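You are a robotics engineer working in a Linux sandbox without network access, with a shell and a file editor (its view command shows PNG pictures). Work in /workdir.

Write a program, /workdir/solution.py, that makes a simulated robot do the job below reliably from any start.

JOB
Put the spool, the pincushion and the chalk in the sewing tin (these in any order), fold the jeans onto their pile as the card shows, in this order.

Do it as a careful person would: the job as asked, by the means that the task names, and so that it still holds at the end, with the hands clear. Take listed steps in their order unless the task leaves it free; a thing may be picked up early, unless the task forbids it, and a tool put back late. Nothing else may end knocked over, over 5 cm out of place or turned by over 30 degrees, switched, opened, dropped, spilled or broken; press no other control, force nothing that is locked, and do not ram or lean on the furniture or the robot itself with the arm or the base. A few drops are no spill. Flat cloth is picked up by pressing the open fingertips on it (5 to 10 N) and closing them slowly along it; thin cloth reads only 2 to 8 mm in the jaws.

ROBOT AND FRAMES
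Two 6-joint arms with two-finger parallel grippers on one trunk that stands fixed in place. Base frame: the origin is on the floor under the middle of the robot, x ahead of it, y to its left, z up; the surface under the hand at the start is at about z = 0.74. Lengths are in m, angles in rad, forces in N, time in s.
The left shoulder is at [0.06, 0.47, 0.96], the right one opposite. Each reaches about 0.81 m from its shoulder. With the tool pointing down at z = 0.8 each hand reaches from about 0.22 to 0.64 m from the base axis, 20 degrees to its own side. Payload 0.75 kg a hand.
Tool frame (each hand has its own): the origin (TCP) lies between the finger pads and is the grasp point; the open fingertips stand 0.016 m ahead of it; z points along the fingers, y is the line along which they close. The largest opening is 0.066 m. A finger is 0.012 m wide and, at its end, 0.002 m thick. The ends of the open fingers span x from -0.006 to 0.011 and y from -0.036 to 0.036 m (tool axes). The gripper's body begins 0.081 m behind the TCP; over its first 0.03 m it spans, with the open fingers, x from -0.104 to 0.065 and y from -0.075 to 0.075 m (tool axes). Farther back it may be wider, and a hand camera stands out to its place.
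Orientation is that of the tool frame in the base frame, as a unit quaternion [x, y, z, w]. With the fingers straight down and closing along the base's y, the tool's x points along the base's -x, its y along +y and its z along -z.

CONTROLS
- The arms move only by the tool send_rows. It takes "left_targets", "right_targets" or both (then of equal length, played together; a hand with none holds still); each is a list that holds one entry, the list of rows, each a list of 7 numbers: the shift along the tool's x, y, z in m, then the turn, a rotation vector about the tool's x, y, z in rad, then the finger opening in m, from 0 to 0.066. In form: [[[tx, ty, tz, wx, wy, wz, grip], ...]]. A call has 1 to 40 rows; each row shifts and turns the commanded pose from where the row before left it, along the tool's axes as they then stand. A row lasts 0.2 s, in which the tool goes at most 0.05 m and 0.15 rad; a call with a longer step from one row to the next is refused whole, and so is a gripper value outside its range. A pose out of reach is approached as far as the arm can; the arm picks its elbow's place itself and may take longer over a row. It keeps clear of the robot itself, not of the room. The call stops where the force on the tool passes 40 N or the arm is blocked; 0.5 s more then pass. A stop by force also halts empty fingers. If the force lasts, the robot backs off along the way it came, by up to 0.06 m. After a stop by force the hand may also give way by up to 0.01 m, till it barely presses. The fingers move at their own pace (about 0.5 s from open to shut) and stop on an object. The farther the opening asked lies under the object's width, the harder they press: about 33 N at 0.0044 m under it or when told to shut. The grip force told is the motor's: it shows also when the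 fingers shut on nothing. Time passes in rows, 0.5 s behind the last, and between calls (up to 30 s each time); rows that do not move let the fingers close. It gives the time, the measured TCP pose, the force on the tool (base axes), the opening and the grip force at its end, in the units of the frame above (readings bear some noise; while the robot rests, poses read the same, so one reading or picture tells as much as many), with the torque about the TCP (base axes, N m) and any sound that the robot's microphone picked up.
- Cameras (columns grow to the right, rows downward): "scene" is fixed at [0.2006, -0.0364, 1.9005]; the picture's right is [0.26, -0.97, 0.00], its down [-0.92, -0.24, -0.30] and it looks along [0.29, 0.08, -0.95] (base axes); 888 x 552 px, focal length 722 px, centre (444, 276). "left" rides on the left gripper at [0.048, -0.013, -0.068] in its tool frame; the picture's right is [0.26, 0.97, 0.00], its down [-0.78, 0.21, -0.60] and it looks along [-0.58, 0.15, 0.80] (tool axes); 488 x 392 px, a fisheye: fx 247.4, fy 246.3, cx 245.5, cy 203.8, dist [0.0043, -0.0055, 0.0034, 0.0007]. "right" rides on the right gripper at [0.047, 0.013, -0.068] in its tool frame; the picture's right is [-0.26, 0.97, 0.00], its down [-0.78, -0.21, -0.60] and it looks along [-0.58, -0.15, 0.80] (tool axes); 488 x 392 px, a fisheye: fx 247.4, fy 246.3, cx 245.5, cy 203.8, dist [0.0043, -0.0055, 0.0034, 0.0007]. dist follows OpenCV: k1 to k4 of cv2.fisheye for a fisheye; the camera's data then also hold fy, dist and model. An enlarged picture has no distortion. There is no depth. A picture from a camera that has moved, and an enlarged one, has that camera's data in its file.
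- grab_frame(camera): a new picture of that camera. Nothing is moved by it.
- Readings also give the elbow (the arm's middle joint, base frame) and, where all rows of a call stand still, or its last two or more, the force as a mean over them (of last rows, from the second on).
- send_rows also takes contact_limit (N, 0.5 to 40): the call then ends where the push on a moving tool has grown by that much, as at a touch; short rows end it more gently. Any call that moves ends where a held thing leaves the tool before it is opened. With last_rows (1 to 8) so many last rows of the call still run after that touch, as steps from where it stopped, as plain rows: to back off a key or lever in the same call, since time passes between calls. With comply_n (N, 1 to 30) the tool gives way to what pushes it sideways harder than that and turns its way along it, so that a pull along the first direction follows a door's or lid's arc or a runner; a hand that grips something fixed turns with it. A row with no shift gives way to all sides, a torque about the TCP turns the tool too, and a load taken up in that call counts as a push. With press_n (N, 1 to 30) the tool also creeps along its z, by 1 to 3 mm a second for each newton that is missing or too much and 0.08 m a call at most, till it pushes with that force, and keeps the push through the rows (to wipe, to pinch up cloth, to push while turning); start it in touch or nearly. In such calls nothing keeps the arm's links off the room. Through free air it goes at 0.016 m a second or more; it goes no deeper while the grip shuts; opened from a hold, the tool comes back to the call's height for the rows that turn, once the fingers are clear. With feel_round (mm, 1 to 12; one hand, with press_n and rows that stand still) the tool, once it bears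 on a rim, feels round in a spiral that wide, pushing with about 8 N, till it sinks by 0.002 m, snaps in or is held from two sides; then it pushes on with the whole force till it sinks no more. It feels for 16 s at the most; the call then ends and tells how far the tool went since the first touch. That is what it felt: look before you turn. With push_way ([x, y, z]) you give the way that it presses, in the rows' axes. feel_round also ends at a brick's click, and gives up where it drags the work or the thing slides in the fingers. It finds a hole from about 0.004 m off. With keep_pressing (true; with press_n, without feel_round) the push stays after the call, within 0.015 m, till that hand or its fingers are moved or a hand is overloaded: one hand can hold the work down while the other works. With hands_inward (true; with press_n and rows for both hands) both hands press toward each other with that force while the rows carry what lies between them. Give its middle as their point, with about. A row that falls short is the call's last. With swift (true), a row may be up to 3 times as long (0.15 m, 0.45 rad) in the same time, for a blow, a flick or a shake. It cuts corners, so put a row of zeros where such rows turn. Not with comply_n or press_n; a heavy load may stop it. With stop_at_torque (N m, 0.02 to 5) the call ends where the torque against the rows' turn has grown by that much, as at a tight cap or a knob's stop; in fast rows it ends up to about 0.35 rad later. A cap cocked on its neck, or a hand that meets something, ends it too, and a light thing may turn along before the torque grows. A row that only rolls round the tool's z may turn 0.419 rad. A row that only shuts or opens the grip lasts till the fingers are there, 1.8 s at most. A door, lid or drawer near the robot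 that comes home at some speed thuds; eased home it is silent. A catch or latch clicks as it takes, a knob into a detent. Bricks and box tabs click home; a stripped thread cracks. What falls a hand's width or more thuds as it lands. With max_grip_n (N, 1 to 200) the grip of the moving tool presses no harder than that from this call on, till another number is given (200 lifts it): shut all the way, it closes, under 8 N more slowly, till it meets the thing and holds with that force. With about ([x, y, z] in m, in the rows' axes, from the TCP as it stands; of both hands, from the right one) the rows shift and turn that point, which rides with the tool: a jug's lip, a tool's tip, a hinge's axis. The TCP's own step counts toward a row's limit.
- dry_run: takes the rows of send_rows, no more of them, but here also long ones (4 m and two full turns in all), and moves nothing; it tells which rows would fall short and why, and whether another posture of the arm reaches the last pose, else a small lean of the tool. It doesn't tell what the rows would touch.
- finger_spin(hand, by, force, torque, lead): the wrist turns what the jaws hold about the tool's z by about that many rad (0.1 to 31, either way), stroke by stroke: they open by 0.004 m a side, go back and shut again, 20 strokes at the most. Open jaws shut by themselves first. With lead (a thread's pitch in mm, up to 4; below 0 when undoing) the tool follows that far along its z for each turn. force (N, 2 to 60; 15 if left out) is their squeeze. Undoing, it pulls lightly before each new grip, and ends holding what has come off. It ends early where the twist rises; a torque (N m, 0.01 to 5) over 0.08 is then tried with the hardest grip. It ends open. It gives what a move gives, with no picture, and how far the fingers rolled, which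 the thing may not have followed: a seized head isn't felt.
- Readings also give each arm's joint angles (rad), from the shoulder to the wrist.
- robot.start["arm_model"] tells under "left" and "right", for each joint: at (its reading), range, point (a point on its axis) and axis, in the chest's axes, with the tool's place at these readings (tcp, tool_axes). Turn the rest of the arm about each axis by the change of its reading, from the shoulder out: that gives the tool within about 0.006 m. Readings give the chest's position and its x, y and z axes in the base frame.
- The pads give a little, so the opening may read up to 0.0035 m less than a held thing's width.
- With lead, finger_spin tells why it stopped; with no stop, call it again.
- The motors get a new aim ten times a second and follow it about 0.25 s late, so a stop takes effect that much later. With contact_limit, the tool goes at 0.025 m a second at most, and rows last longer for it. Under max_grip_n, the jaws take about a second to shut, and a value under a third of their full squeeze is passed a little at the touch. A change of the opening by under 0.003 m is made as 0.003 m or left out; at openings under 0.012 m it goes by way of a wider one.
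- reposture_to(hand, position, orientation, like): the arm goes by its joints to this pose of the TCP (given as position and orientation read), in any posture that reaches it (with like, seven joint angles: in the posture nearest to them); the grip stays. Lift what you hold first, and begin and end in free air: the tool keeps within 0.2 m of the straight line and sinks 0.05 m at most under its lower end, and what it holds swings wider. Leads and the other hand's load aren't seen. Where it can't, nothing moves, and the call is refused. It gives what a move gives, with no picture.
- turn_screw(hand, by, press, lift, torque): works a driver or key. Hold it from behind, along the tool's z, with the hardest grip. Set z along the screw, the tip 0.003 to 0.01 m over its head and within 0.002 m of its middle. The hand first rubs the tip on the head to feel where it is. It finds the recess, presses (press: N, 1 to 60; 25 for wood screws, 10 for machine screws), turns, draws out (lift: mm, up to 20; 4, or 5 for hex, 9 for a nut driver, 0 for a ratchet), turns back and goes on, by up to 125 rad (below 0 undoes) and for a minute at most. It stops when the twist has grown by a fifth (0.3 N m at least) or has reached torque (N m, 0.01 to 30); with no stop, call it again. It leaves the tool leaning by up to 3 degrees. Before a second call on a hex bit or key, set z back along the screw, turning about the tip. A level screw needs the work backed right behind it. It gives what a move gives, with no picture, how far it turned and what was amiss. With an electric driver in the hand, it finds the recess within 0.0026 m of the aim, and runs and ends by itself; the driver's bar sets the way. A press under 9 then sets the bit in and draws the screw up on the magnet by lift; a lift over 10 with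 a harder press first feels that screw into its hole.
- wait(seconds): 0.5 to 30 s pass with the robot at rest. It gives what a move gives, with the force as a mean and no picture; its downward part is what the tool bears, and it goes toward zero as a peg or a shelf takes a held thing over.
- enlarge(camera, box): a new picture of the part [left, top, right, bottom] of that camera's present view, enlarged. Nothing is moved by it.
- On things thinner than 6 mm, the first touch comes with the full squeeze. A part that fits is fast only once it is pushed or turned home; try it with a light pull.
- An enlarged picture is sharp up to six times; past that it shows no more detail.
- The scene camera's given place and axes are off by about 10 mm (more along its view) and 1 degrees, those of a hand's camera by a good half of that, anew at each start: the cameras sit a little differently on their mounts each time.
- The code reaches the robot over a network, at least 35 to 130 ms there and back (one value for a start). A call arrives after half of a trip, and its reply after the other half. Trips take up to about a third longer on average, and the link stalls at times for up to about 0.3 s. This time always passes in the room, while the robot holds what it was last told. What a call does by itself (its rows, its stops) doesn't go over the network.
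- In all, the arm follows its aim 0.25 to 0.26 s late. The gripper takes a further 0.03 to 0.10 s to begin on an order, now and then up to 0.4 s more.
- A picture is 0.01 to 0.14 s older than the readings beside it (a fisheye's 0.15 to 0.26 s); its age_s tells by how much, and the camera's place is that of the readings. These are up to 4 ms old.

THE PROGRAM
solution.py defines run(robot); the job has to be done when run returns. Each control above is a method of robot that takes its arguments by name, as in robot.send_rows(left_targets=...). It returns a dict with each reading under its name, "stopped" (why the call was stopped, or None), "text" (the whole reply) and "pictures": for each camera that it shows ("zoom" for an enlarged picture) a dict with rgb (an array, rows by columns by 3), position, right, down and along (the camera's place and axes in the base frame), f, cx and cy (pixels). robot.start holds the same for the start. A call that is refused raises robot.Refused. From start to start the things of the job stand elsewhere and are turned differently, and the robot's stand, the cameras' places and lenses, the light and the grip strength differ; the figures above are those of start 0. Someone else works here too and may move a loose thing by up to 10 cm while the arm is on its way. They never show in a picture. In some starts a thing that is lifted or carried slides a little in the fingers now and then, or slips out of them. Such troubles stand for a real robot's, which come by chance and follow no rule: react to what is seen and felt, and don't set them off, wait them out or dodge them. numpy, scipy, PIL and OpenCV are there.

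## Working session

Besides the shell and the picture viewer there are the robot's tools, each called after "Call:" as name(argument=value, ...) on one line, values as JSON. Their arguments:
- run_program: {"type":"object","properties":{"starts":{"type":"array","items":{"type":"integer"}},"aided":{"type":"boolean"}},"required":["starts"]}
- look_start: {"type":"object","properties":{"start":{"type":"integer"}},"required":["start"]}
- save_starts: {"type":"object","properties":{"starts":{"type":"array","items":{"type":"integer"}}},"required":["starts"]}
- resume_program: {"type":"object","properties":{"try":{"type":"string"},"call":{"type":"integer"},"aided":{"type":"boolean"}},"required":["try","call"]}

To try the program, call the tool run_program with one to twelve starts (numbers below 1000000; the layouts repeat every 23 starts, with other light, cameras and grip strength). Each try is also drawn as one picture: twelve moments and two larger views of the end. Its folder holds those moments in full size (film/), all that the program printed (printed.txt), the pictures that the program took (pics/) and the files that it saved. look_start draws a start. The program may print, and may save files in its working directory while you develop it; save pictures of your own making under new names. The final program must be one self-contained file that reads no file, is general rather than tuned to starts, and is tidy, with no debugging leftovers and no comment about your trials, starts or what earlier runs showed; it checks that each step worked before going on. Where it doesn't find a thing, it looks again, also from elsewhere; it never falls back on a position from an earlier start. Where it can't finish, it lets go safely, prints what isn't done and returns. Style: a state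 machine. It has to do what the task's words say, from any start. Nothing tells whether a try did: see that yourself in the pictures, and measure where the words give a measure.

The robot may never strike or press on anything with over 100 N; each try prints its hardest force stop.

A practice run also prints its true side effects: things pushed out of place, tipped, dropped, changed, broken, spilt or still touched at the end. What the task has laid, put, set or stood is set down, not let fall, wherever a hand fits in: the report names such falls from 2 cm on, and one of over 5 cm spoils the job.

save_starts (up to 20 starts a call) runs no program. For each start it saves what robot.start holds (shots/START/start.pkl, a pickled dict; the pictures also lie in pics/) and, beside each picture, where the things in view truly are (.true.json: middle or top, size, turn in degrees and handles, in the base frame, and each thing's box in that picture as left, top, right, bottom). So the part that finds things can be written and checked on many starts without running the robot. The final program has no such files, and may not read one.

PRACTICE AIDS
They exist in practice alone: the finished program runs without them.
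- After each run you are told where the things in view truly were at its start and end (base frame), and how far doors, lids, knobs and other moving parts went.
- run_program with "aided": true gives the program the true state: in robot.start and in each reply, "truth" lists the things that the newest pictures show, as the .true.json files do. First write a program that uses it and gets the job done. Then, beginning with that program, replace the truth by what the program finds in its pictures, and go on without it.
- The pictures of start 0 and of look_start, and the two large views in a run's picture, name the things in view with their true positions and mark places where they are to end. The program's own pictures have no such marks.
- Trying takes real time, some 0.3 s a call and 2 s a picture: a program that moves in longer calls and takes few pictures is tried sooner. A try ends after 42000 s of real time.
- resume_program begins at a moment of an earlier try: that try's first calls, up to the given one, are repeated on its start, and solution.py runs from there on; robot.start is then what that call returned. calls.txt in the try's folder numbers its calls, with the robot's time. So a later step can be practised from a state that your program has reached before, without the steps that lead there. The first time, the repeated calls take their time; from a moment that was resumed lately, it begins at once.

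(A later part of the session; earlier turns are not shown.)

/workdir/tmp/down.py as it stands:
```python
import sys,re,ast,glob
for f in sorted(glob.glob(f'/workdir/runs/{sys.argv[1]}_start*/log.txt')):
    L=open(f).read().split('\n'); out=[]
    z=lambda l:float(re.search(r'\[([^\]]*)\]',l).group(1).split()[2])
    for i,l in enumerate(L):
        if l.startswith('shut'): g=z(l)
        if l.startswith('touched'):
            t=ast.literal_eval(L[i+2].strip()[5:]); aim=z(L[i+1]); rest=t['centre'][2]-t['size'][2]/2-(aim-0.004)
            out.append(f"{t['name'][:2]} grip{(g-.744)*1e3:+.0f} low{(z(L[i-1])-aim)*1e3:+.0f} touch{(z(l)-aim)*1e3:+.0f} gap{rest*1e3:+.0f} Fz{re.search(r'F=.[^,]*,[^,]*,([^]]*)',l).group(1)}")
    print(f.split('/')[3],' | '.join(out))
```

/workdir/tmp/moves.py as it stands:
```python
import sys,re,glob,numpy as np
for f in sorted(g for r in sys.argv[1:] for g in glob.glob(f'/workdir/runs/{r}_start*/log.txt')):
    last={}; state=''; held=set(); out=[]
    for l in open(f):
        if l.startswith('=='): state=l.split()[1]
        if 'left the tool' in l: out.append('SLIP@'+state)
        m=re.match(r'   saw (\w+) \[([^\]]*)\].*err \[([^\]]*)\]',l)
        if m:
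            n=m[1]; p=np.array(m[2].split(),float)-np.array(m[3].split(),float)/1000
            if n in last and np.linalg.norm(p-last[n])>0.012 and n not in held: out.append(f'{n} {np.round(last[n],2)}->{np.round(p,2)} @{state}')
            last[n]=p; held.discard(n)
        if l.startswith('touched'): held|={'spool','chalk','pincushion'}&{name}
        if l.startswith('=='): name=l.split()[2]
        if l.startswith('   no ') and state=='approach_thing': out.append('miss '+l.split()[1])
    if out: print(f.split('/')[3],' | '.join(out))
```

Call:
run_program(starts=[100,101,102,103,104,105,106,107,108,109,110,111], aided=true)

```text
start 100: the program ran to its end; ended at 261 s after 207 calls; force stops 0; side effects: none; picture: runs/019_start100/film.png
truly, at the start (base frame, m): spool middle [0.601, 0.606, 0.76], turned 103.0 degrees; sewing tin top [0.38, 0.52, 0.744], turned -90.0 degrees; pincushion middle [0.585, -0.31, 0.757], turned -64.0 degrees; chalk middle [0.613, 0.358, 0.75], turned -7.0 degrees; blue jeans middle [0.42, 0.097, 0.744], its own corners (two of the hem, then the upper outer ends) [[0.232, -0.223, 0.749], [0.608, -0.223, 0.749], [0.548, 0.421, 0.748], [0.296, 0.421, 0.751]], the middle of its top edge [0.42, 0.422, 0.742], 100% lying open; sewing tin middle [0.38, 0.52, 0.757], turned -90.0 degrees; folded jeans middle [0.388, -0.385, 0.779], turned -83.0 degrees; folded jeans middle [0.377, -0.378, 0.753], turned -85.0 degrees
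truly, at the end (base frame, m): spool middle [0.442, 0.52, 0.764], turned 89.0 degrees; sewing tin top [0.381, 0.52, 0.744], turned -90.0 degrees; pincushion middle [0.336, 0.521, 0.761], turned 24.0 degrees; chalk middle [0.398, 0.521, 0.754], turned -2.0 degrees; blue jeans middle [0.393, -0.388, 0.806], its own corners (two of the hem, then the upper outer ends) [[0.347, -0.466, 0.823], [0.33, -0.463, 0.807], [0.508, -0.397, 0.818], [0.494, -0.417, 0.827]], the middle of its top edge [0.499, -0.296, 0.818], 23% lying open; folded jeans middle [0.388, -0.385, 0.779], turned -83.0 degrees; folded jeans middle [0.377, -0.378, 0.753], turned -85.0 degrees; sewing tin middle [0.381, 0.52, 0.757], turned -90.0 degrees

start 101: the program ran to its end; ended at 286 s after 221 calls; force stops 1, the hardest at 48 N; side effects: none; picture: runs/019_start101/film.png
truly, at the start (base frame, m): spool middle [0.719, 0.279, 0.76], turned 6.0 degrees; sewing tin top [0.454, 0.423, 0.744], turned 174.0 degrees; pincushion middle [0.664, -0.418, 0.757], turned 123.0 degrees; chalk middle [0.587, 0.427, 0.75], turned 76.0 degrees; blue jeans middle [0.402, -0.038, 0.744], its own corners (two of the hem, then the upper outer ends) [[0.201, -0.349, 0.749], [0.576, -0.365, 0.749], [0.543, 0.281, 0.748], [0.292, 0.291, 0.751]], the middle of its top edge [0.415, 0.287, 0.742], 100% lying open; sewing tin middle [0.454, 0.423, 0.757], turned 174.0 degrees
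truly, at the end (base frame, m): spool middle [0.45, 0.392, 0.764], turned -72.0 degrees; sewing tin top [0.451, 0.422, 0.744], turned 174.0 degrees; pincushion middle [0.453, 0.458, 0.761], turned 118.0 degrees; chalk middle [0.447, 0.356, 0.754], turned -6.0 degrees; blue jeans middle [0.392, -0.55, 0.806], its own corners (two of the hem, then the upper outer ends) [[0.361, -0.62, 0.82], [0.336, -0.614, 0.806], [0.506, -0.532, 0.82], [0.493, -0.548, 0.827]], the middle of its top edge [0.469, -0.434, 0.818], 24% lying open; folded jeans middle [0.388, -0.543, 0.779], turned -70.0 degrees; folded jeans middle [0.377, -0.541, 0.753], turned -73.0 degrees; sewing tin middle [0.451, 0.422, 0.757], turned 174.0 degrees

start 102: the program ran to its end; ended at 266 s after 211 calls; force stops 0; side effects: none; picture: runs/019_start102/film.png
truly, at the start (base frame, m): spool middle [0.425, 0.601, 0.76], turned -69.0 degrees; sewing tin top [0.38, 0.47, 0.744], turned -90.0 degrees; pincushion middle [0.619, -0.334, 0.757], turned 68.0 degrees; chalk middle [0.562, 0.452, 0.75], turned -102.0 degrees; blue jeans middle [0.42, 0.047, 0.744], its own corners (two of the hem, then the upper outer ends) [[0.232, -0.273, 0.749], [0.608, -0.273, 0.749], [0.547, 0.371, 0.748], [0.296, 0.371, 0.751]], the middle of its top edge [0.42, 0.372, 0.742], 100% lying open; sewing tin middle [0.38, 0.47, 0.757], turned -90.0 degrees
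truly, at the end (base frame, m): spool middle [0.44, 0.472, 0.764], turned -85.0 degrees; sewing tin top [0.381, 0.476, 0.744], turned -91.0 degrees; pincushion middle [0.332, 0.475, 0.761], turned 161.0 degrees; chalk middle [0.395, 0.475, 0.754], turned 179.0 degrees; blue jeans middle [0.389, -0.463, 0.806], its own corners (two of the hem, then the upper outer ends) [[0.333, -0.504, 0.814], [0.306, -0.516, 0.809], [0.499, -0.49, 0.822], [0.485, -0.48, 0.831]], the middle of its top edge [0.498, -0.371, 0.805], 24% lying open; folded jeans middle [0.39, -0.453, 0.779], turned -90.0 degrees; folded jeans middle [0.387, -0.444, 0.753], turned -93.0 degrees; sewing tin middle [0.381, 0.476, 0.757], turned -91.0 degrees

start 103: the program ran to its end; ended at 267 s after 209 calls; force stops 0; side effects: none; picture: runs/019_start103/film.png
truly, at the start (base frame, m): spool middle [0.573, 0.455, 0.76], turned 19.0 degrees; sewing tin top [0.43, 0.47, 0.744], turned -90.0 degrees; pincushion middle [0.682, -0.431, 0.757], turned -155.0 degrees; chalk middle [0.638, 0.543, 0.75], turned 66.0 degrees; blue jeans middle [0.485, 0.055, 0.744], its own corners (two of the hem, then the upper outer ends) [[0.274, -0.249, 0.749], [0.648, -0.278, 0.749], [0.636, 0.369, 0.748], [0.386, 0.387, 0.751]], the middle of its top edge [0.509, 0.379, 0.742], 100% lying open; sewing tin middle [0.43, 0.47, 0.757], turned -90.0 degrees
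truly, at the end (base frame, m): sewing tin top [0.43, 0.465, 0.744], turned -89.0 degrees; pincushion middle [0.387, 0.465, 0.761], turned -58.0 degrees; chalk middle [0.448, 0.465, 0.754], turned 0.0 degrees; blue jeans middle [0.41, -0.434, 0.806], its own corners (two of the hem, then the upper outer ends) [[0.335, -0.482, 0.812], [0.302, -0.488, 0.807], [0.524, -0.48, 0.815], [0.51, -0.482, 0.828]], the middle of its top edge [0.546, -0.372, 0.813], 24% lying open; folded jeans middle [0.406, -0.429, 0.779], turned -100.0 degrees; folded jeans middle [0.403, -0.426, 0.753], turned -103.0 degrees; sewing tin middle [0.43, 0.465, 0.757], turned -89.0 degrees

start 104: the program ran to its end; ended at 276 s after 211 calls; force stops 0; side effects: none; picture: runs/019_start104/film.png
truly, at the start (base frame, m): spool middle [0.588, 0.584, 0.76], turned 158.0 degrees; sewing tin top [0.43, 0.47, 0.744], turned -90.0 degrees; pincushion middle [0.689, -0.399, 0.757], turned 163.0 degrees; chalk middle [0.684, 0.404, 0.75], turned 78.0 degrees; blue jeans middle [0.435, 0.044, 0.744], its own corners (two of the hem, then the upper outer ends) [[0.248, -0.276, 0.749], [0.624, -0.275, 0.749], [0.561, 0.369, 0.748], [0.31, 0.367, 0.751]], the middle of its top edge [0.434, 0.369, 0.742], 100% lying open; sewing tin middle [0.43, 0.47, 0.757], turned -90.0 degrees
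truly, at the end (base frame, m): spool middle [0.492, 0.469, 0.764], turned 147.0 degrees; sewing tin top [0.43, 0.47, 0.744], turned -90.0 degrees; pincushion middle [0.393, 0.47, 0.761], turned -102.0 degrees; chalk middle [0.459, 0.471, 0.754], turned 93.0 degrees; blue jeans middle [0.423, -0.413, 0.806], its own corners (two of the hem, then the upper outer ends) [[0.352, -0.446, 0.818], [0.332, -0.453, 0.809], [0.531, -0.457, 0.822], [0.516, -0.448, 0.833]], the middle of its top edge [0.547, -0.342, 0.807], 24% lying open; folded jeans middle [0.42, -0.415, 0.779], turned -99.0 degrees; folded jeans middle [0.417, -0.412, 0.753], turned -102.0 degrees; sewing tin middle [0.43, 0.47, 0.757], turned -90.0 degrees

start 105: the program ran to its end; ended at 266 s after 214 calls; force stops 0; side effects: none; picture: runs/019_start105/film.png
truly, at the start (base frame, m): spool middle [0.712, 0.314, 0.76], turned 145.0 degrees; sewing tin top [0.43, 0.42, 0.744], turned -90.0 degrees; pincushion middle [0.582, -0.417, 0.757], turned -112.0 degrees; chalk middle [0.626, 0.365, 0.75], turned -20.0 degrees; blue jeans middle [0.428, -0.002, 0.744], its own corners (two of the hem, then the upper outer ends) [[0.249, -0.327, 0.749], [0.624, -0.316, 0.749], [0.546, 0.326, 0.748], [0.295, 0.318, 0.751]], the middle of its top edge [0.419, 0.323, 0.742], 100% lying open; folded jeans middle [0.395, -0.502, 0.779], turned -79.0 degrees; folded jeans middle [0.384, -0.498, 0.753], turned -82.0 degrees; sewing tin middle [0.43, 0.42, 0.757], turned -90.0 degrees
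truly, at the end (base frame, m): spool middle [0.44, 0.42, 0.764], turned 159.0 degrees; sewing tin top [0.431, 0.421, 0.744], turned -90.0 degrees; pincushion middle [0.385, 0.421, 0.761], turned -34.0 degrees; chalk middle [0.485, 0.418, 0.754], turned -2.0 degrees; blue jeans middle [0.401, -0.505, 0.806], its own corners (two of the hem, then the upper outer ends) [[0.352, -0.578, 0.817], [0.332, -0.588, 0.81], [0.515, -0.509, 0.821], [0.498, -0.516, 0.828]], the middle of its top edge [0.497, -0.401, 0.814], 24% lying open; folded jeans middle [0.395, -0.502, 0.779], turned -79.0 degrees; folded jeans middle [0.384, -0.498, 0.753], turned -82.0 degrees; sewing tin middle [0.431, 0.421, 0.757], turned -90.0 degrees

start 106: the program ran to its end; ended at 263 s after 220 calls; force stops 0; side effects: none; picture: runs/019_start106/film.png
truly, at the start (base frame, m): spool middle [0.684, 0.442, 0.76], turned -90.0 degrees; sewing tin top [0.43, 0.47, 0.744], turned -90.0 degrees; pincushion middle [0.621, -0.312, 0.757], turned 168.0 degrees; chalk middle [0.609, 0.403, 0.75], turned -16.0 degrees; blue jeans middle [0.47, 0.047, 0.744], its own corners (two of the hem, then the upper outer ends) [[0.282, -0.273, 0.749], [0.658, -0.273, 0.749], [0.597, 0.371, 0.748], [0.346, 0.371, 0.751]], the middle of its top edge [0.47, 0.372, 0.742], 100% lying open; sewing tin middle [0.43, 0.47, 0.757], turned -90.0 degrees; folded jeans middle [0.387, -0.402, 0.779], turned -97.0 degrees; folded jeans middle [0.384, -0.397, 0.753], turned -99.0 degrees
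truly, at the end (base frame, m): spool middle [0.441, 0.471, 0.764], turned -88.0 degrees; sewing tin top [0.431, 0.473, 0.744], turned -90.0 degrees; pincushion middle [0.376, 0.474, 0.761], turned -153.0 degrees; chalk middle [0.484, 0.471, 0.754], turned 0.0 degrees; blue jeans middle [0.386, -0.408, 0.806], its own corners (two of the hem, then the upper outer ends) [[0.327, -0.45, 0.816], [0.3, -0.464, 0.802], [0.493, -0.446, 0.823], [0.479, -0.439, 0.831]], the middle of its top edge [0.503, -0.329, 0.808], 24% lying open; folded jeans middle [0.387, -0.402, 0.779], turned -96.0 degrees; folded jeans middle [0.384, -0.397, 0.753], turned -99.0 degrees; sewing tin middle [0.431, 0.473, 0.757], turned -90.0 degrees

start 107: the program ran to its end; ended at 255 s after 208 calls; force stops 0; side effects: none; picture: runs/019_start107/film.png
truly, at the start (base frame, m): spool middle [0.579, 0.482, 0.76], turned 132.0 degrees; sewing tin top [0.43, 0.47, 0.744], turned -90.0 degrees; pincushion middle [0.602, -0.41, 0.757], turned -29.0 degrees; chalk middle [0.673, 0.344, 0.75], turned 84.0 degrees; blue jeans middle [0.47, 0.047, 0.744], its own corners (two of the hem, then the upper outer ends) [[0.282, -0.273, 0.749], [0.658, -0.273, 0.749], [0.597, 0.371, 0.748], [0.346, 0.371, 0.751]], the middle of its top edge [0.47, 0.372, 0.742], 100% lying open; sewing tin middle [0.43, 0.47, 0.757], turned -90.0 degrees; folded jeans middle [0.412, -0.412, 0.779], turned -100.0 degrees; folded jeans middle [0.409, -0.409, 0.753], turned -102.0 degrees
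truly, at the end (base frame, m): spool middle [0.493, 0.469, 0.764], turned 132.0 degrees; sewing tin top [0.43, 0.47, 0.744], turned -90.0 degrees; pincushion middle [0.396, 0.47, 0.761], turned 62.0 degrees; chalk middle [0.46, 0.47, 0.754], turned 89.0 degrees; blue jeans middle [0.407, -0.417, 0.806], its own corners (two of the hem, then the upper outer ends) [[0.35, -0.443, 0.82], [0.318, -0.452, 0.815], [0.516, -0.463, 0.819], [0.502, -0.457, 0.83]], the middle of its top edge [0.535, -0.347, 0.808], 24% lying open; folded jeans middle [0.412, -0.412, 0.779], turned -100.0 degrees; folded jeans middle [0.409, -0.409, 0.753], turned -102.0 degrees; sewing tin middle [0.43, 0.47, 0.757], turned -90.0 degrees

start 108: the program ran to its end; ended at 264 s after 207 calls; force stops 0; side effects: none; picture: runs/019_start108/film.png
truly, at the start (base frame, m): spool middle [0.599, 0.433, 0.76], turned -69.0 degrees; sewing tin top [0.43, 0.47, 0.744], turned -90.0 degrees; pincushion middle [0.594, -0.345, 0.757], turned 110.0 degrees; chalk middle [0.65, 0.502, 0.75], turned -148.0 degrees; blue jeans middle [0.498, 0.049, 0.744], its own corners (two of the hem, then the upper outer ends) [[0.301, -0.265, 0.749], [0.676, -0.276, 0.749], [0.634, 0.37, 0.748], [0.383, 0.376, 0.751]], the middle of its top edge [0.507, 0.374, 0.742], 100% lying open; sewing tin middle [0.43, 0.47, 0.757], turned -90.0 degrees
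truly, at the end (base frame, m): spool middle [0.491, 0.471, 0.764], turned -63.0 degrees; sewing tin top [0.431, 0.47, 0.744], turned -90.0 degrees; pincushion middle [0.382, 0.47, 0.761], turned -118.0 degrees; chalk middle [0.448, 0.47, 0.754], turned 180.0 degrees; blue jeans middle [0.413, -0.412, 0.806], its own corners (two of the hem, then the upper outer ends) [[0.366, -0.468, 0.816], [0.351, -0.479, 0.803], [0.525, -0.413, 0.818], [0.512, -0.421, 0.828]], the middle of its top edge [0.503, -0.306, 0.816], 23% lying open; folded jeans middle [0.405, -0.405, 0.779], turned -78.0 degrees; folded jeans middle [0.394, -0.403, 0.753], turned -81.0 degrees; sewing tin middle [0.431, 0.47, 0.757], turned -90.0 degrees

start 109: the program ran to its end; ended at 257 s after 210 calls; force stops 0; side effects: none; picture: runs/019_start109/film.png
truly, at the start (base frame, m): spool middle [0.57, 0.444, 0.76], turned 84.0 degrees; sewing tin top [0.38, 0.42, 0.744], turned -90.0 degrees; pincushion middle [0.658, -0.428, 0.757], turned -5.0 degrees; chalk middle [0.571, 0.372, 0.75], turned -139.0 degrees; blue jeans middle [0.444, 0.011, 0.744], its own corners (two of the hem, then the upper outer ends) [[0.264, -0.313, 0.749], [0.639, -0.304, 0.749], [0.564, 0.338, 0.748], [0.313, 0.332, 0.751]], the middle of its top edge [0.437, 0.336, 0.742], 100% lying open; sewing tin middle [0.38, 0.42, 0.757], turned -90.0 degrees
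truly, at the end (base frame, m): spool middle [0.438, 0.419, 0.764], turned 85.0 degrees; sewing tin top [0.38, 0.42, 0.744], turned -90.0 degrees; pincushion middle [0.333, 0.419, 0.761], turned 82.0 degrees; chalk middle [0.394, 0.418, 0.754], turned 180.0 degrees; blue jeans middle [0.411, -0.491, 0.806], its own corners (two of the hem, then the upper outer ends) [[0.361, -0.566, 0.817], [0.343, -0.57, 0.807], [0.514, -0.506, 0.821], [0.501, -0.512, 0.831]], the middle of its top edge [0.509, -0.397, 0.817], 24% lying open; folded jeans middle [0.405, -0.49, 0.779], turned -86.0 degrees; sewing tin middle [0.38, 0.42, 0.757], turned -90.0 degrees; folded jeans middle [0.396, -0.48, 0.753], turned -89.0 degrees

start 110: the program ran to its end; ended at 274 s after 211 calls; force stops 0; side effects: none; picture: runs/019_start110/film.png
truly, at the start (base frame, m): spool middle [0.613, 0.401, 0.76], turned 99.0 degrees; sewing tin top [0.43, 0.37, 0.744], turned -90.0 degrees; pincushion middle [0.723, -0.34, 0.757], turned -164.0 degrees; chalk middle [0.603, 0.325, 0.75], turned 178.0 degrees; blue jeans middle [0.434, -0.06, 0.744], its own corners (two of the hem, then the upper outer ends) [[0.249, -0.381, 0.749], [0.624, -0.378, 0.749], [0.559, 0.265, 0.748], [0.307, 0.263, 0.751]], the middle of its top edge [0.431, 0.265, 0.742], 100% lying open; folded jeans middle [0.401, -0.532, 0.779], turned -106.0 degrees; folded jeans middle [0.398, -0.528, 0.753], turned -108.0 degrees; sewing tin middle [0.43, 0.37, 0.757], turned -90.0 degrees
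truly, at the end (base frame, m): spool middle [0.491, 0.37, 0.764], turned 105.0 degrees; sewing tin top [0.431, 0.373, 0.744], turned -91.0 degrees; pincushion middle [0.392, 0.372, 0.761], turned -93.0 degrees; chalk middle [0.446, 0.372, 0.754], turned -180.0 degrees; blue jeans middle [0.396, -0.53, 0.806], its own corners (two of the hem, then the upper outer ends) [[0.337, -0.543, 0.821], [0.298, -0.56, 0.811], [0.504, -0.585, 0.819], [0.489, -0.575, 0.833]], the middle of its top edge [0.528, -0.471, 0.809], 24% lying open; folded jeans middle [0.398, -0.528, 0.753], turned -108.0 degrees; sewing tin middle [0.431, 0.373, 0.757], turned -91.0 degrees

start 111: the program ran to its end; ended at 260 s after 208 calls; force stops 0; side effects: none; picture: runs/019_start111/film.png
truly, at the start (base frame, m): spool middle [0.59, 0.405, 0.76], turned -88.0 degrees; sewing tin top [0.43, 0.47, 0.744], turned -90.0 degrees; pincushion middle [0.625, -0.382, 0.757], turned -45.0 degrees; chalk middle [0.549, 0.575, 0.75], turned 96.0 degrees; blue jeans middle [0.442, 0.051, 0.744], its own corners (two of the hem, then the upper outer ends) [[0.268, -0.276, 0.749], [0.643, -0.26, 0.749], [0.556, 0.38, 0.748], [0.305, 0.369, 0.751]], the middle of its top edge [0.429, 0.376, 0.742], 100% lying open; sewing tin middle [0.43, 0.47, 0.757], turned -90.0 degrees
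truly, at the end (base frame, m): spool middle [0.437, 0.469, 0.764], turned -81.0 degrees; pincushion middle [0.387, 0.469, 0.761], turned 47.0 degrees; chalk middle [0.484, 0.47, 0.754], turned 0.0 degrees; blue jeans middle [0.405, -0.455, 0.806], its own corners (two of the hem, then the upper outer ends) [[0.343, -0.485, 0.816], [0.326, -0.493, 0.806], [0.509, -0.481, 0.82], [0.492, -0.492, 0.828]], the middle of its top edge [0.512, -0.377, 0.818], 23% lying open; folded jeans middle [0.407, -0.451, 0.779], turned -96.0 degrees; folded jeans middle [0.404, -0.446, 0.753], turned -99.0 degrees; sewing tin middle [0.431, 0.47, 0.757], turned -90.0 degrees
```

```bash
cd /workdir; python3 tmp/land.py 019; python3 tmp/moves.py 019; for d in runs/019_*; do echo $d; grep -E "^END|FAILED|  ! |final box" $d/log.txt | cut -c1-330; done
```

```text
start100 size [232.9 174.1] held [73.  -1.7] tail [0. 0.] down [ 2.5 -2.1] | shift waist [ 4.  -4.7] hem [0. 1.] mid [2 4] | ptrue [ 1.4 -2.6] 2.2 box [  0.  -1. 244. 190.] top 54 40
start101 size [234. 180.] held [74.7 -2.7] tail [0. 0.] down [ 3.2 -3.1] | shift waist [ 6.3 -5.7] hem [ 3.5 -2.5] mid [ 3 -1] | ptrue [ 3.6 -1.6] 3.3 box [ -2.   -0.8 240.  182.4] top 54 44
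start102 size [237.1 186.2] held [76.  -4.8] tail [0. 0.] down [ 0.4 -2.8] | shift waist [-8.3 -1.3] hem [-6.  0.] mid [-10   0] | ptrue [-6.2 -2.5] 3.1 box [ -2.  -3. 240. 190.] top 56 41
start103 size [242. 184.] held [82.6 -4.1] tail [0. 0.] down [ 6.8 -2.3] | shift waist [13.3 -3. ] hem [1.5 3.5] mid [ 8 -2] | ptrue [3.4 0.6] 3.1 box [  3.   1. 250. 186.] top 57 42
start104 size [232. 184.] held [78.  -4.7] tail [0. 0.] down [ 3.  -0.5] | shift waist [-4.3 -6.3] hem [-4.5  3. ] mid [-3 -2] | ptrue [-1.  -9.5] 2.2 box [ -2.    1.8 244.  188.3] top 55 43
start105 size [236.9 182. ] held [76.9 -4.4] tail [0. 0.] down [ 1.8 -1.3] | shift waist [6.  1.7] hem [-1.   0.5] mid [7 6] | ptrue [2.7 0. ] 3.5 box [  0.   2. 244. 184.] top 58 43
start106 size [234. 180.] held [71.7  0.3] tail [0. 0.] down [ 2.8 -1.2] | shift waist [-4.  -5.7] hem [-2.5 -4.5] mid [-6 -6] | ptrue [ 0.9 -7.1] 3.3 box [ -3.  -1. 238. 186.] top 55 43
start107 size [233.6 178.8] held [72.4 -0.6] tail [0. 0.] down [ 0.6 -2.2] | shift waist [7.  4.7] hem [-4. 13.] mid [4 7] | ptrue [5.1 4.3] 3.4 box [ -3.   0. 238. 184.] top 56 42
start108 size [236.8 174. ] held [74.8  0.2] tail [0. 0.] down [ 4.3 -2.4] | shift waist [12.7 -1.7] hem [15.5  0.5] mid [13  0] | ptrue [6.  0.8] 3.5 box [  1.   0. 246. 184.] top 58 40
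start109 size [234.8 184.2] held [73.   1.3] tail [0. 0.] down [ 4.3 -2.6] | shift waist [ 2.7 -8.7] hem [ 3.  -1.5] mid [ 3 -4] | ptrue [ 2.8 -6.1] 2.7 box [  0.    1.9 244.  184.3] top 53 43
start110 size [232.1 180.3] held [76.1 -0.7] tail [0. 0.] down [0.7 0.7] | shift waist [-10.7  -3. ] hem [-23.   4.] mid [-12   0] | ptrue [-4.8 -7.6] -0.3 box [ -3.   3. 238. 182.] top 54 43
start111 size [238.6 177.6] held [79.6 -5.1] tail [0. 0.] down [ 2.9 -2.9] | shift waist [-3.  1.] hem [3.  4.5] mid [0 4] | ptrue [ 1.4 -2.6] 0.7 box [  0.   0. 244. 180.] top 54 40
mean [ 1.8 -2.7 -1.2  1.8  0.8  0.5  1.3 -2.8] sd [7.5 3.7 8.5 4.3 7.1 3.8 3.5 3.9]
019_start101 chalk [0.59 0.43]->[0.67 0.37] @approach_thing
019_start105 SLIP@stow_thing
runs/019_start100
   final box [ 0.    -0.001] [0.244 0.19 ] overhang 0.0029999999999999055
END [] {'find the spread jeans': 1, 'get all three things into the tin': 4, 'take hold of the spool': 1, 'bring the spool over the tin': 1, 'put the spool in the tin': 1, 'take hold of the chalk': 1, 'bring the chalk over the tin': 1, 'put the chalk in the tin': 1, 'take hold of the pincushion': 2, 'pass the pincushion to the le
runs/019_start101
      ! stopped in row 3 (right hand): the force on the tool passed its limit at 48 N (the readings are from after the stop); the commanded pose is now the me ['stopped in row 3 (right hand): the force on the tool passed its limit at 48 N (the readings are from after the stop); the commanded pose is now the measured one']
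   final box [-0.002  -0.0008] [0.24   0.1824] overhang 0.001999999999999877
END [] {'find the spread jeans': 1, 'get all three things into the tin': 4, 'take hold of the chalk': 3, 'bring the chalk over the tin': 1, 'put the chalk in the tin': 1, 'take hold of the spool': 1, 'bring the spool over the tin': 1, 'put the spool in the tin': 1, 'take hold of the pincushion': 2, 'pass the pincushion to the le
runs/019_start102
   final box [-0.002 -0.003] [0.24 0.19] overhang 0.004999999999999907
END [] {'find the spread jeans': 1, 'get all three things into the tin': 4, 'take hold of the spool': 1, 'bring the spool over the tin': 1, 'put the spool in the tin': 1, 'take hold of the chalk': 1, 'bring the chalk over the tin': 1, 'put the chalk in the tin': 1, 'take hold of the pincushion': 2, 'pass the pincushion to the le
runs/019_start103
   final box [0.003 0.001] [0.25  0.186] overhang 0.008000000000000368
END [] {'find the spread jeans': 1, 'get all three things into the tin': 4, 'take hold of the spool': 1, 'bring the spool over the tin': 1, 'put the spool in the tin': 1, 'take hold of the chalk': 1, 'bring the chalk over the tin': 1, 'put the chalk in the tin': 1, 'take hold of the pincushion': 2, 'pass the pincushion to the le
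runs/019_start104
   final box [-0.002   0.0018] [0.244  0.1883] overhang 0.003999999999999865
END [] {'find the spread jeans': 1, 'get all three things into the tin': 4, 'take hold of the spool': 1, 'bring the spool over the tin': 1, 'put the spool in the tin': 1, 'take hold of the chalk': 1, 'bring the chalk over the tin': 1, 'put the chalk in the tin': 1, 'take hold of the pincushion': 2, 'pass the pincushion to the le
runs/019_start105
      ! stopped in row 4 (left hand): the held thing left the tool; the commanded pose is now the measured one ['stopped in row 4 (left hand): the held thing left the tool; the commanded pose is now the measured one']
   final box [0.    0.002] [0.244 0.184] overhang 0.002000000000000335
END [] {'find the spread jeans': 1, 'get all three things into the tin': 4, 'take hold of the chalk': 2, 'bring the chalk over the tin': 2, 'find the chalk': 1, 'put the chalk in the tin': 1, 'take hold of the spool': 1, 'bring the spool over the tin': 1, 'put the spool in the tin': 1, 'take hold of the pincushion': 2, 'pass the
runs/019_start106
   final box [-0.003 -0.001] [0.238 0.186] overhang 0.0019999999999998908
END [] {'find the spread jeans': 1, 'get all three things into the tin': 4, 'take hold of the chalk': 1, 'bring the chalk over the tin': 1, 'put the chalk in the tin': 1, 'take hold of the spool': 1, 'bring the spool over the tin': 1, 'put the spool in the tin': 1, 'take hold of the pincushion': 2, 'pass the pincushion to the le
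runs/019_start107
   final box [-0.003  0.   ] [0.238 0.184] overhang 0.0019999999999999185
END [] {'find the spread jeans': 1, 'get all three things into the tin': 4, 'take hold of the spool': 1, 'bring the spool over the tin': 1, 'put the spool in the tin': 1, 'take hold of the chalk': 2, 'bring the chalk over the tin': 1, 'put the chalk in the tin': 1, 'take hold of the pincushion': 2, 'pass the pincushion to the le
runs/019_start108
   final box [0.001 0.   ] [0.246 0.184] overhang 0.004000000000000309
END [] {'find the spread jeans': 1, 'get all three things into the tin': 4, 'take hold of the spool': 1, 'bring the spool over the tin': 1, 'put the spool in the tin': 1, 'take hold of the chalk': 1, 'bring the chalk over the tin': 1, 'put the chalk in the tin': 1, 'take hold of the pincushion': 2, 'pass the pincushion to the le
runs/019_start109
   final box [0.     0.0019] [0.244  0.1843] overhang 0.0020000000000003626
END [] {'find the spread jeans': 1, 'get all three things into the tin': 4, 'take hold of the spool': 1, 'bring the spool over the tin': 1, 'put the spool in the tin': 1, 'take hold of the chalk': 1, 'bring the chalk over the tin': 1, 'put the chalk in the tin': 1, 'take hold of the pincushion': 2, 'pass the pincushion to the le
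runs/019_start110
   final box [-0.003  0.003] [0.238 0.182] overhang 0.0019999999999999185
END [] {'find the spread jeans': 1, 'get all three things into the tin': 4, 'take hold of the spool': 1, 'bring the spool over the tin': 1, 'put the spool in the tin': 1, 'take hold of the chalk': 1, 'bring the chalk over the tin': 1, 'put the chalk in the tin': 1, 'take hold of the pincushion': 2, 'pass the pincushion to the le
runs/019_start111
   final box [0. 0.] [0.244 0.18 ] overhang 0.002000000000000307
END [] {'find the spread jeans': 1, 'get all three things into the tin': 4, 'take hold of the chalk': 2, 'bring the chalk over the tin': 1, 'put the chalk in the tin': 1, 'take hold of the spool': 1, 'bring the spool over the tin': 1, 'put the spool in the tin': 1, 'take hold of the pincushion': 2, 'pass the pincushion to the le
```

```bash
cd /workdir && cat tmp/land.py; python3 tmp/see.py 4 480 "019/100,101,102,103,104,105,106,107,108,109,110,111:finals"
```

```text
import sys,re,ast,glob,numpy as np
np.set_printoptions(precision=1,suppress=True,linewidth=200)
rows=[]
for f in sorted(g for r in sys.argv[1:] for g in glob.glob(f'/workdir/runs/{r}_start*/log.txt')):
    T=open(f).read()
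    try:
        J=lambda tag:np.array(ast.literal_eval(re.findall(rf'^{tag} +JEANS (\[\[.*\]\])',T,re.M)[-1]))
        top=lambda tag:float(re.findall(rf'^{tag} +JEANS.* top (\S+)',T,re.M)[-1])
        nums=lambda s:np.array([float(x) for x in re.findall(r'-?\d+\.\d*(?:e-?\d+)?',s)])*1000
        b,fi=J('bundle'),J('final')
        size=nums(re.findall(r'^   bundle (.*)',T,re.M)[-1])[-2:]
        pile=nums(re.findall(r'^   pile (.*)',T,re.M)[-1])
        held=nums(re.findall(r'held in bundle (.*)',T)[-1]); box=nums(re.findall(r'final box (.*)',T)[-1])
        down=nums(re.findall(r'^Bdown.* r (\[.*?\])',T,re.M)[-1])
    except Exception as e: print(f,'-'); continue
    d=fi-b; pt=pile[-3:-1]
    print(f.split('/')[3][4:].ljust(8),'size',size,'held',held[:2],'tail',held[4:6],'down',down[:2]-held[:2],'| shift waist',d[2:5,:2].mean(0),'hem',d[:2,:2].mean(0),'mid',d[5,:2],'| ptrue',pt,round(pile[-1]/1000,1),'box',box[:4],'top',round(top('bundle')*1000-740),round(top('final')*1000-792))
    rows.append(np.r_[d[2:5,:2].mean(0),d[:2,:2].mean(0),d[5,:2],pt])
r=np.array(rows); print('mean',r.mean(0),'sd',r.std(0))
```

View /workdir/tmp/t.png

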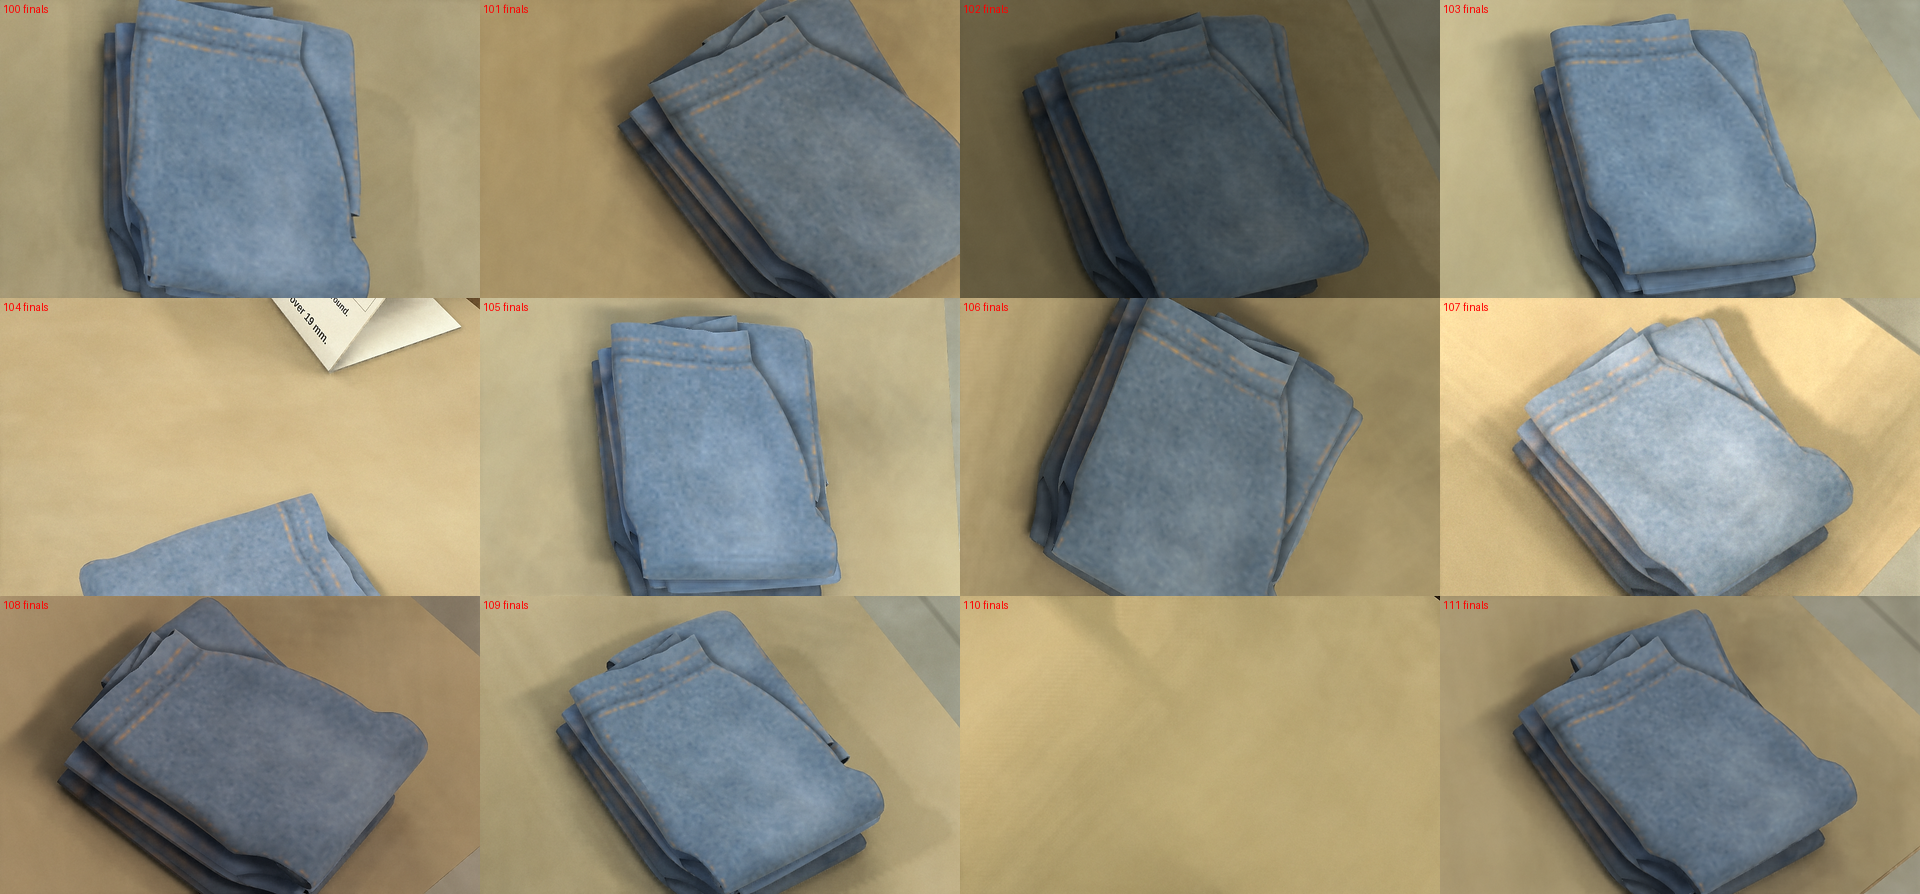

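```bash
cd /workdir && grep -n -B12 -A8 "force on the tool passed" runs/019_start101/log.txt | cut -c1-200; python3 tmp/down.py 019 | tail -45
```

```text
134-open      t=190.0/416 r [ 0.2342 -0.3238  0.7557] z=[-0.01 -0.01 -1.  ] F=[-2.7, -2.3, 1.1] w=0.032 g=0.1
135-== check_legs pincushion t=192
136-   far leg left 0.0
137-   far leg right 0.0
138-== find_ends pincushion t=195
139-   end False expected [ 0.2538 -0.3506] found (array([-0.002,  0.   ]), np.float64(0.0), np.float64(0.108))
140-   end True expected [0.3581 0.289 ] found (array([ 0.   , -0.004]), np.float64(0.0), np.float64(0.124))
141-   length 0.642
142-ends      JEANS [[-190, 0, 8], [-172, 4, 24], [-118, 640, 29], [-126, 644, 9], [-4, 644, 9], [-105, 320, 7]] top 0.769 open 0.52
143-== fold_hems pincushion t=197
144-near      t=199.4/441 r [ 0.2526 -0.3361  0.7481] z=[ 0.01  0.27 -0.96] F=[0.5, -0.9, 2.9] w=0.0499 g=0.0
145-press     t=200.7/447 r [ 0.2519 -0.3363  0.7445] z=[ 0.01  0.27 -0.96] F=[-5.0, -8.5, 24.8] w=0.0503 g=1.4
146:      ! stopped in row 3 (right hand): the force on the tool passed its limit at 48 N (the readings are from after the stop); the commanded pose is now the me ['stopped in row 3 (right hand): the 
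147-pinch     t=201.7/454 r [ 0.2508 -0.334   0.7436] z=[ 0.01  0.27 -0.96] F=[-0.3, 2.9, 0.0] w=0.0413 g=0.1
148-   held [(array([ 0.2533, -0.3124]), 0)]
149-Hlift     t=202.9/471 r [ 0.2555 -0.3034  0.801 ] z=[ 0.01  0.27 -0.96] F=[-0.3, -1.1, -5.6] w=0.0043 g=24.9
150-   pull 0.004 room 0.062
151-   end True expected [0.3621 0.2888] found (array([-0.0004,  0.    ]), np.float64(1.1), np.float64(0.124))
152-   pull 0.003 room 0.063
153-Hdown     t=207.3/543 r [-0.0497 -0.3109  0.7635] z=[-0.01 -0.01 -1.  ] F=[-4.0, -9.0, 1.9] w=0.0047 g=24.4
154-   aim [-0.05   -0.3081]
019_start100 sp grip-5 low+10 touch-1 gap+5 Fz 7.6 | ch grip-4 low+11 touch-1 gap+4 Fz 7.3 | pi grip-4 low+12 touch-2 gap+4 Fz 8.0 | pi grip+0 low+9 touch+1 gap-0 Fz 8.2
019_start101 ch grip-3 low+11 touch-1 gap+3 Fz 12.3 | sp grip-1 low+12 touch-0 gap+2 Fz 9.4 | pi grip-3 low+11 touch+1 gap+3 Fz 8.3 | pi grip-0 low+9 touch+2 gap+0 Fz 8.0
019_start102 sp grip-3 low+10 touch-2 gap+3 Fz 7.5 | ch grip+0 low+12 touch+1 gap-0 Fz 6.0 | pi grip-4 low+11 touch+1 gap+4 Fz 8.5 | pi grip-7 low+10 touch+3 gap+7 Fz 5.0
019_start103 sp grip-1 low+11 touch-1 gap+1 Fz 7.3 | ch grip+0 low+11 touch-1 gap-0 Fz 6.6 | pi grip-1 low+11 touch+4 gap+1 Fz 8.9 | pi grip-5 low+12 touch+1 gap+5 Fz 10.4
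019_start104 sp grip-2 low+13 touch-2 gap+2 Fz 8.0 | ch grip-2 low+11 touch+0 gap+2 Fz 4.7 | pi grip-3 low+8 touch-1 gap+3 Fz 9.0 | pi grip+0 low+11 touch-1 gap-0 Fz 8.9
019_start105 ch grip-5 low+12 touch-0 gap+5 Fz 6.4 | sp grip-1 low+6 touch-1 gap+1 Fz 9.3 | pi grip+0 low+14 touch+0 gap-0 Fz 8.5 | pi grip-1 low+10 touch-0 gap+1 Fz 9.9
019_start106 ch grip-1 low+10 touch+5 gap+1 Fz 6.2 | sp grip-2 low+9 touch-1 gap+2 Fz 7.6 | pi grip-2 low+9 touch-0 gap+2 Fz 4.7 | pi grip-2 low+10 touch+7 gap+2 Fz 9.8 | pi grip-2 low+8 touch+6 gap+2 Fz 9.7
019_start107 sp grip+1 low+10 touch-1 gap-1 Fz 7.3 | ch grip+1 low+10 touch+0 gap-1 Fz 6.2 | pi grip+1 low+9 touch+1 gap-1 Fz 9.4 | pi grip-2 low+10 touch+1 gap+2 Fz 8.4
019_start108 sp grip+2 low+14 touch+4 gap-2 Fz 7.3 | ch grip+0 low+11 touch-0 gap-0 Fz 7.1 | pi grip-1 low+8 touch+0 gap+1 Fz 7.7 | pi grip+1 low+10 touch+0 gap-1 Fz 8.0
019_start109 sp grip+2 low+10 touch-1 gap-2 Fz 8.1 | ch grip-4 low+13 touch+2 gap+4 Fz 7.3 | pi grip-2 low+12 touch+0 gap+2 Fz 8.1 | pi grip-6 low+10 touch+4 gap+6 Fz 9.7
019_start110 sp grip+2 low+13 touch-2 gap-2 Fz 7.6 | ch grip-4 low+11 touch-0 gap+4 Fz 6.7 | pi grip-4 low+11 touch+1 gap+4 Fz 7.6 | pi grip-2 low+10 touch+1 gap+2 Fz 7.8
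019_start111 ch grip-3 low+11 touch-0 gap+3 Fz 6.6 | sp grip-5 low+10 touch-1 gap+5 Fz 6.6 | pi grip-6 low+9 touch+1 gap+6 Fz 7.6 | pi grip-5 low+8 touch+2 gap+5 Fz 9.0
```

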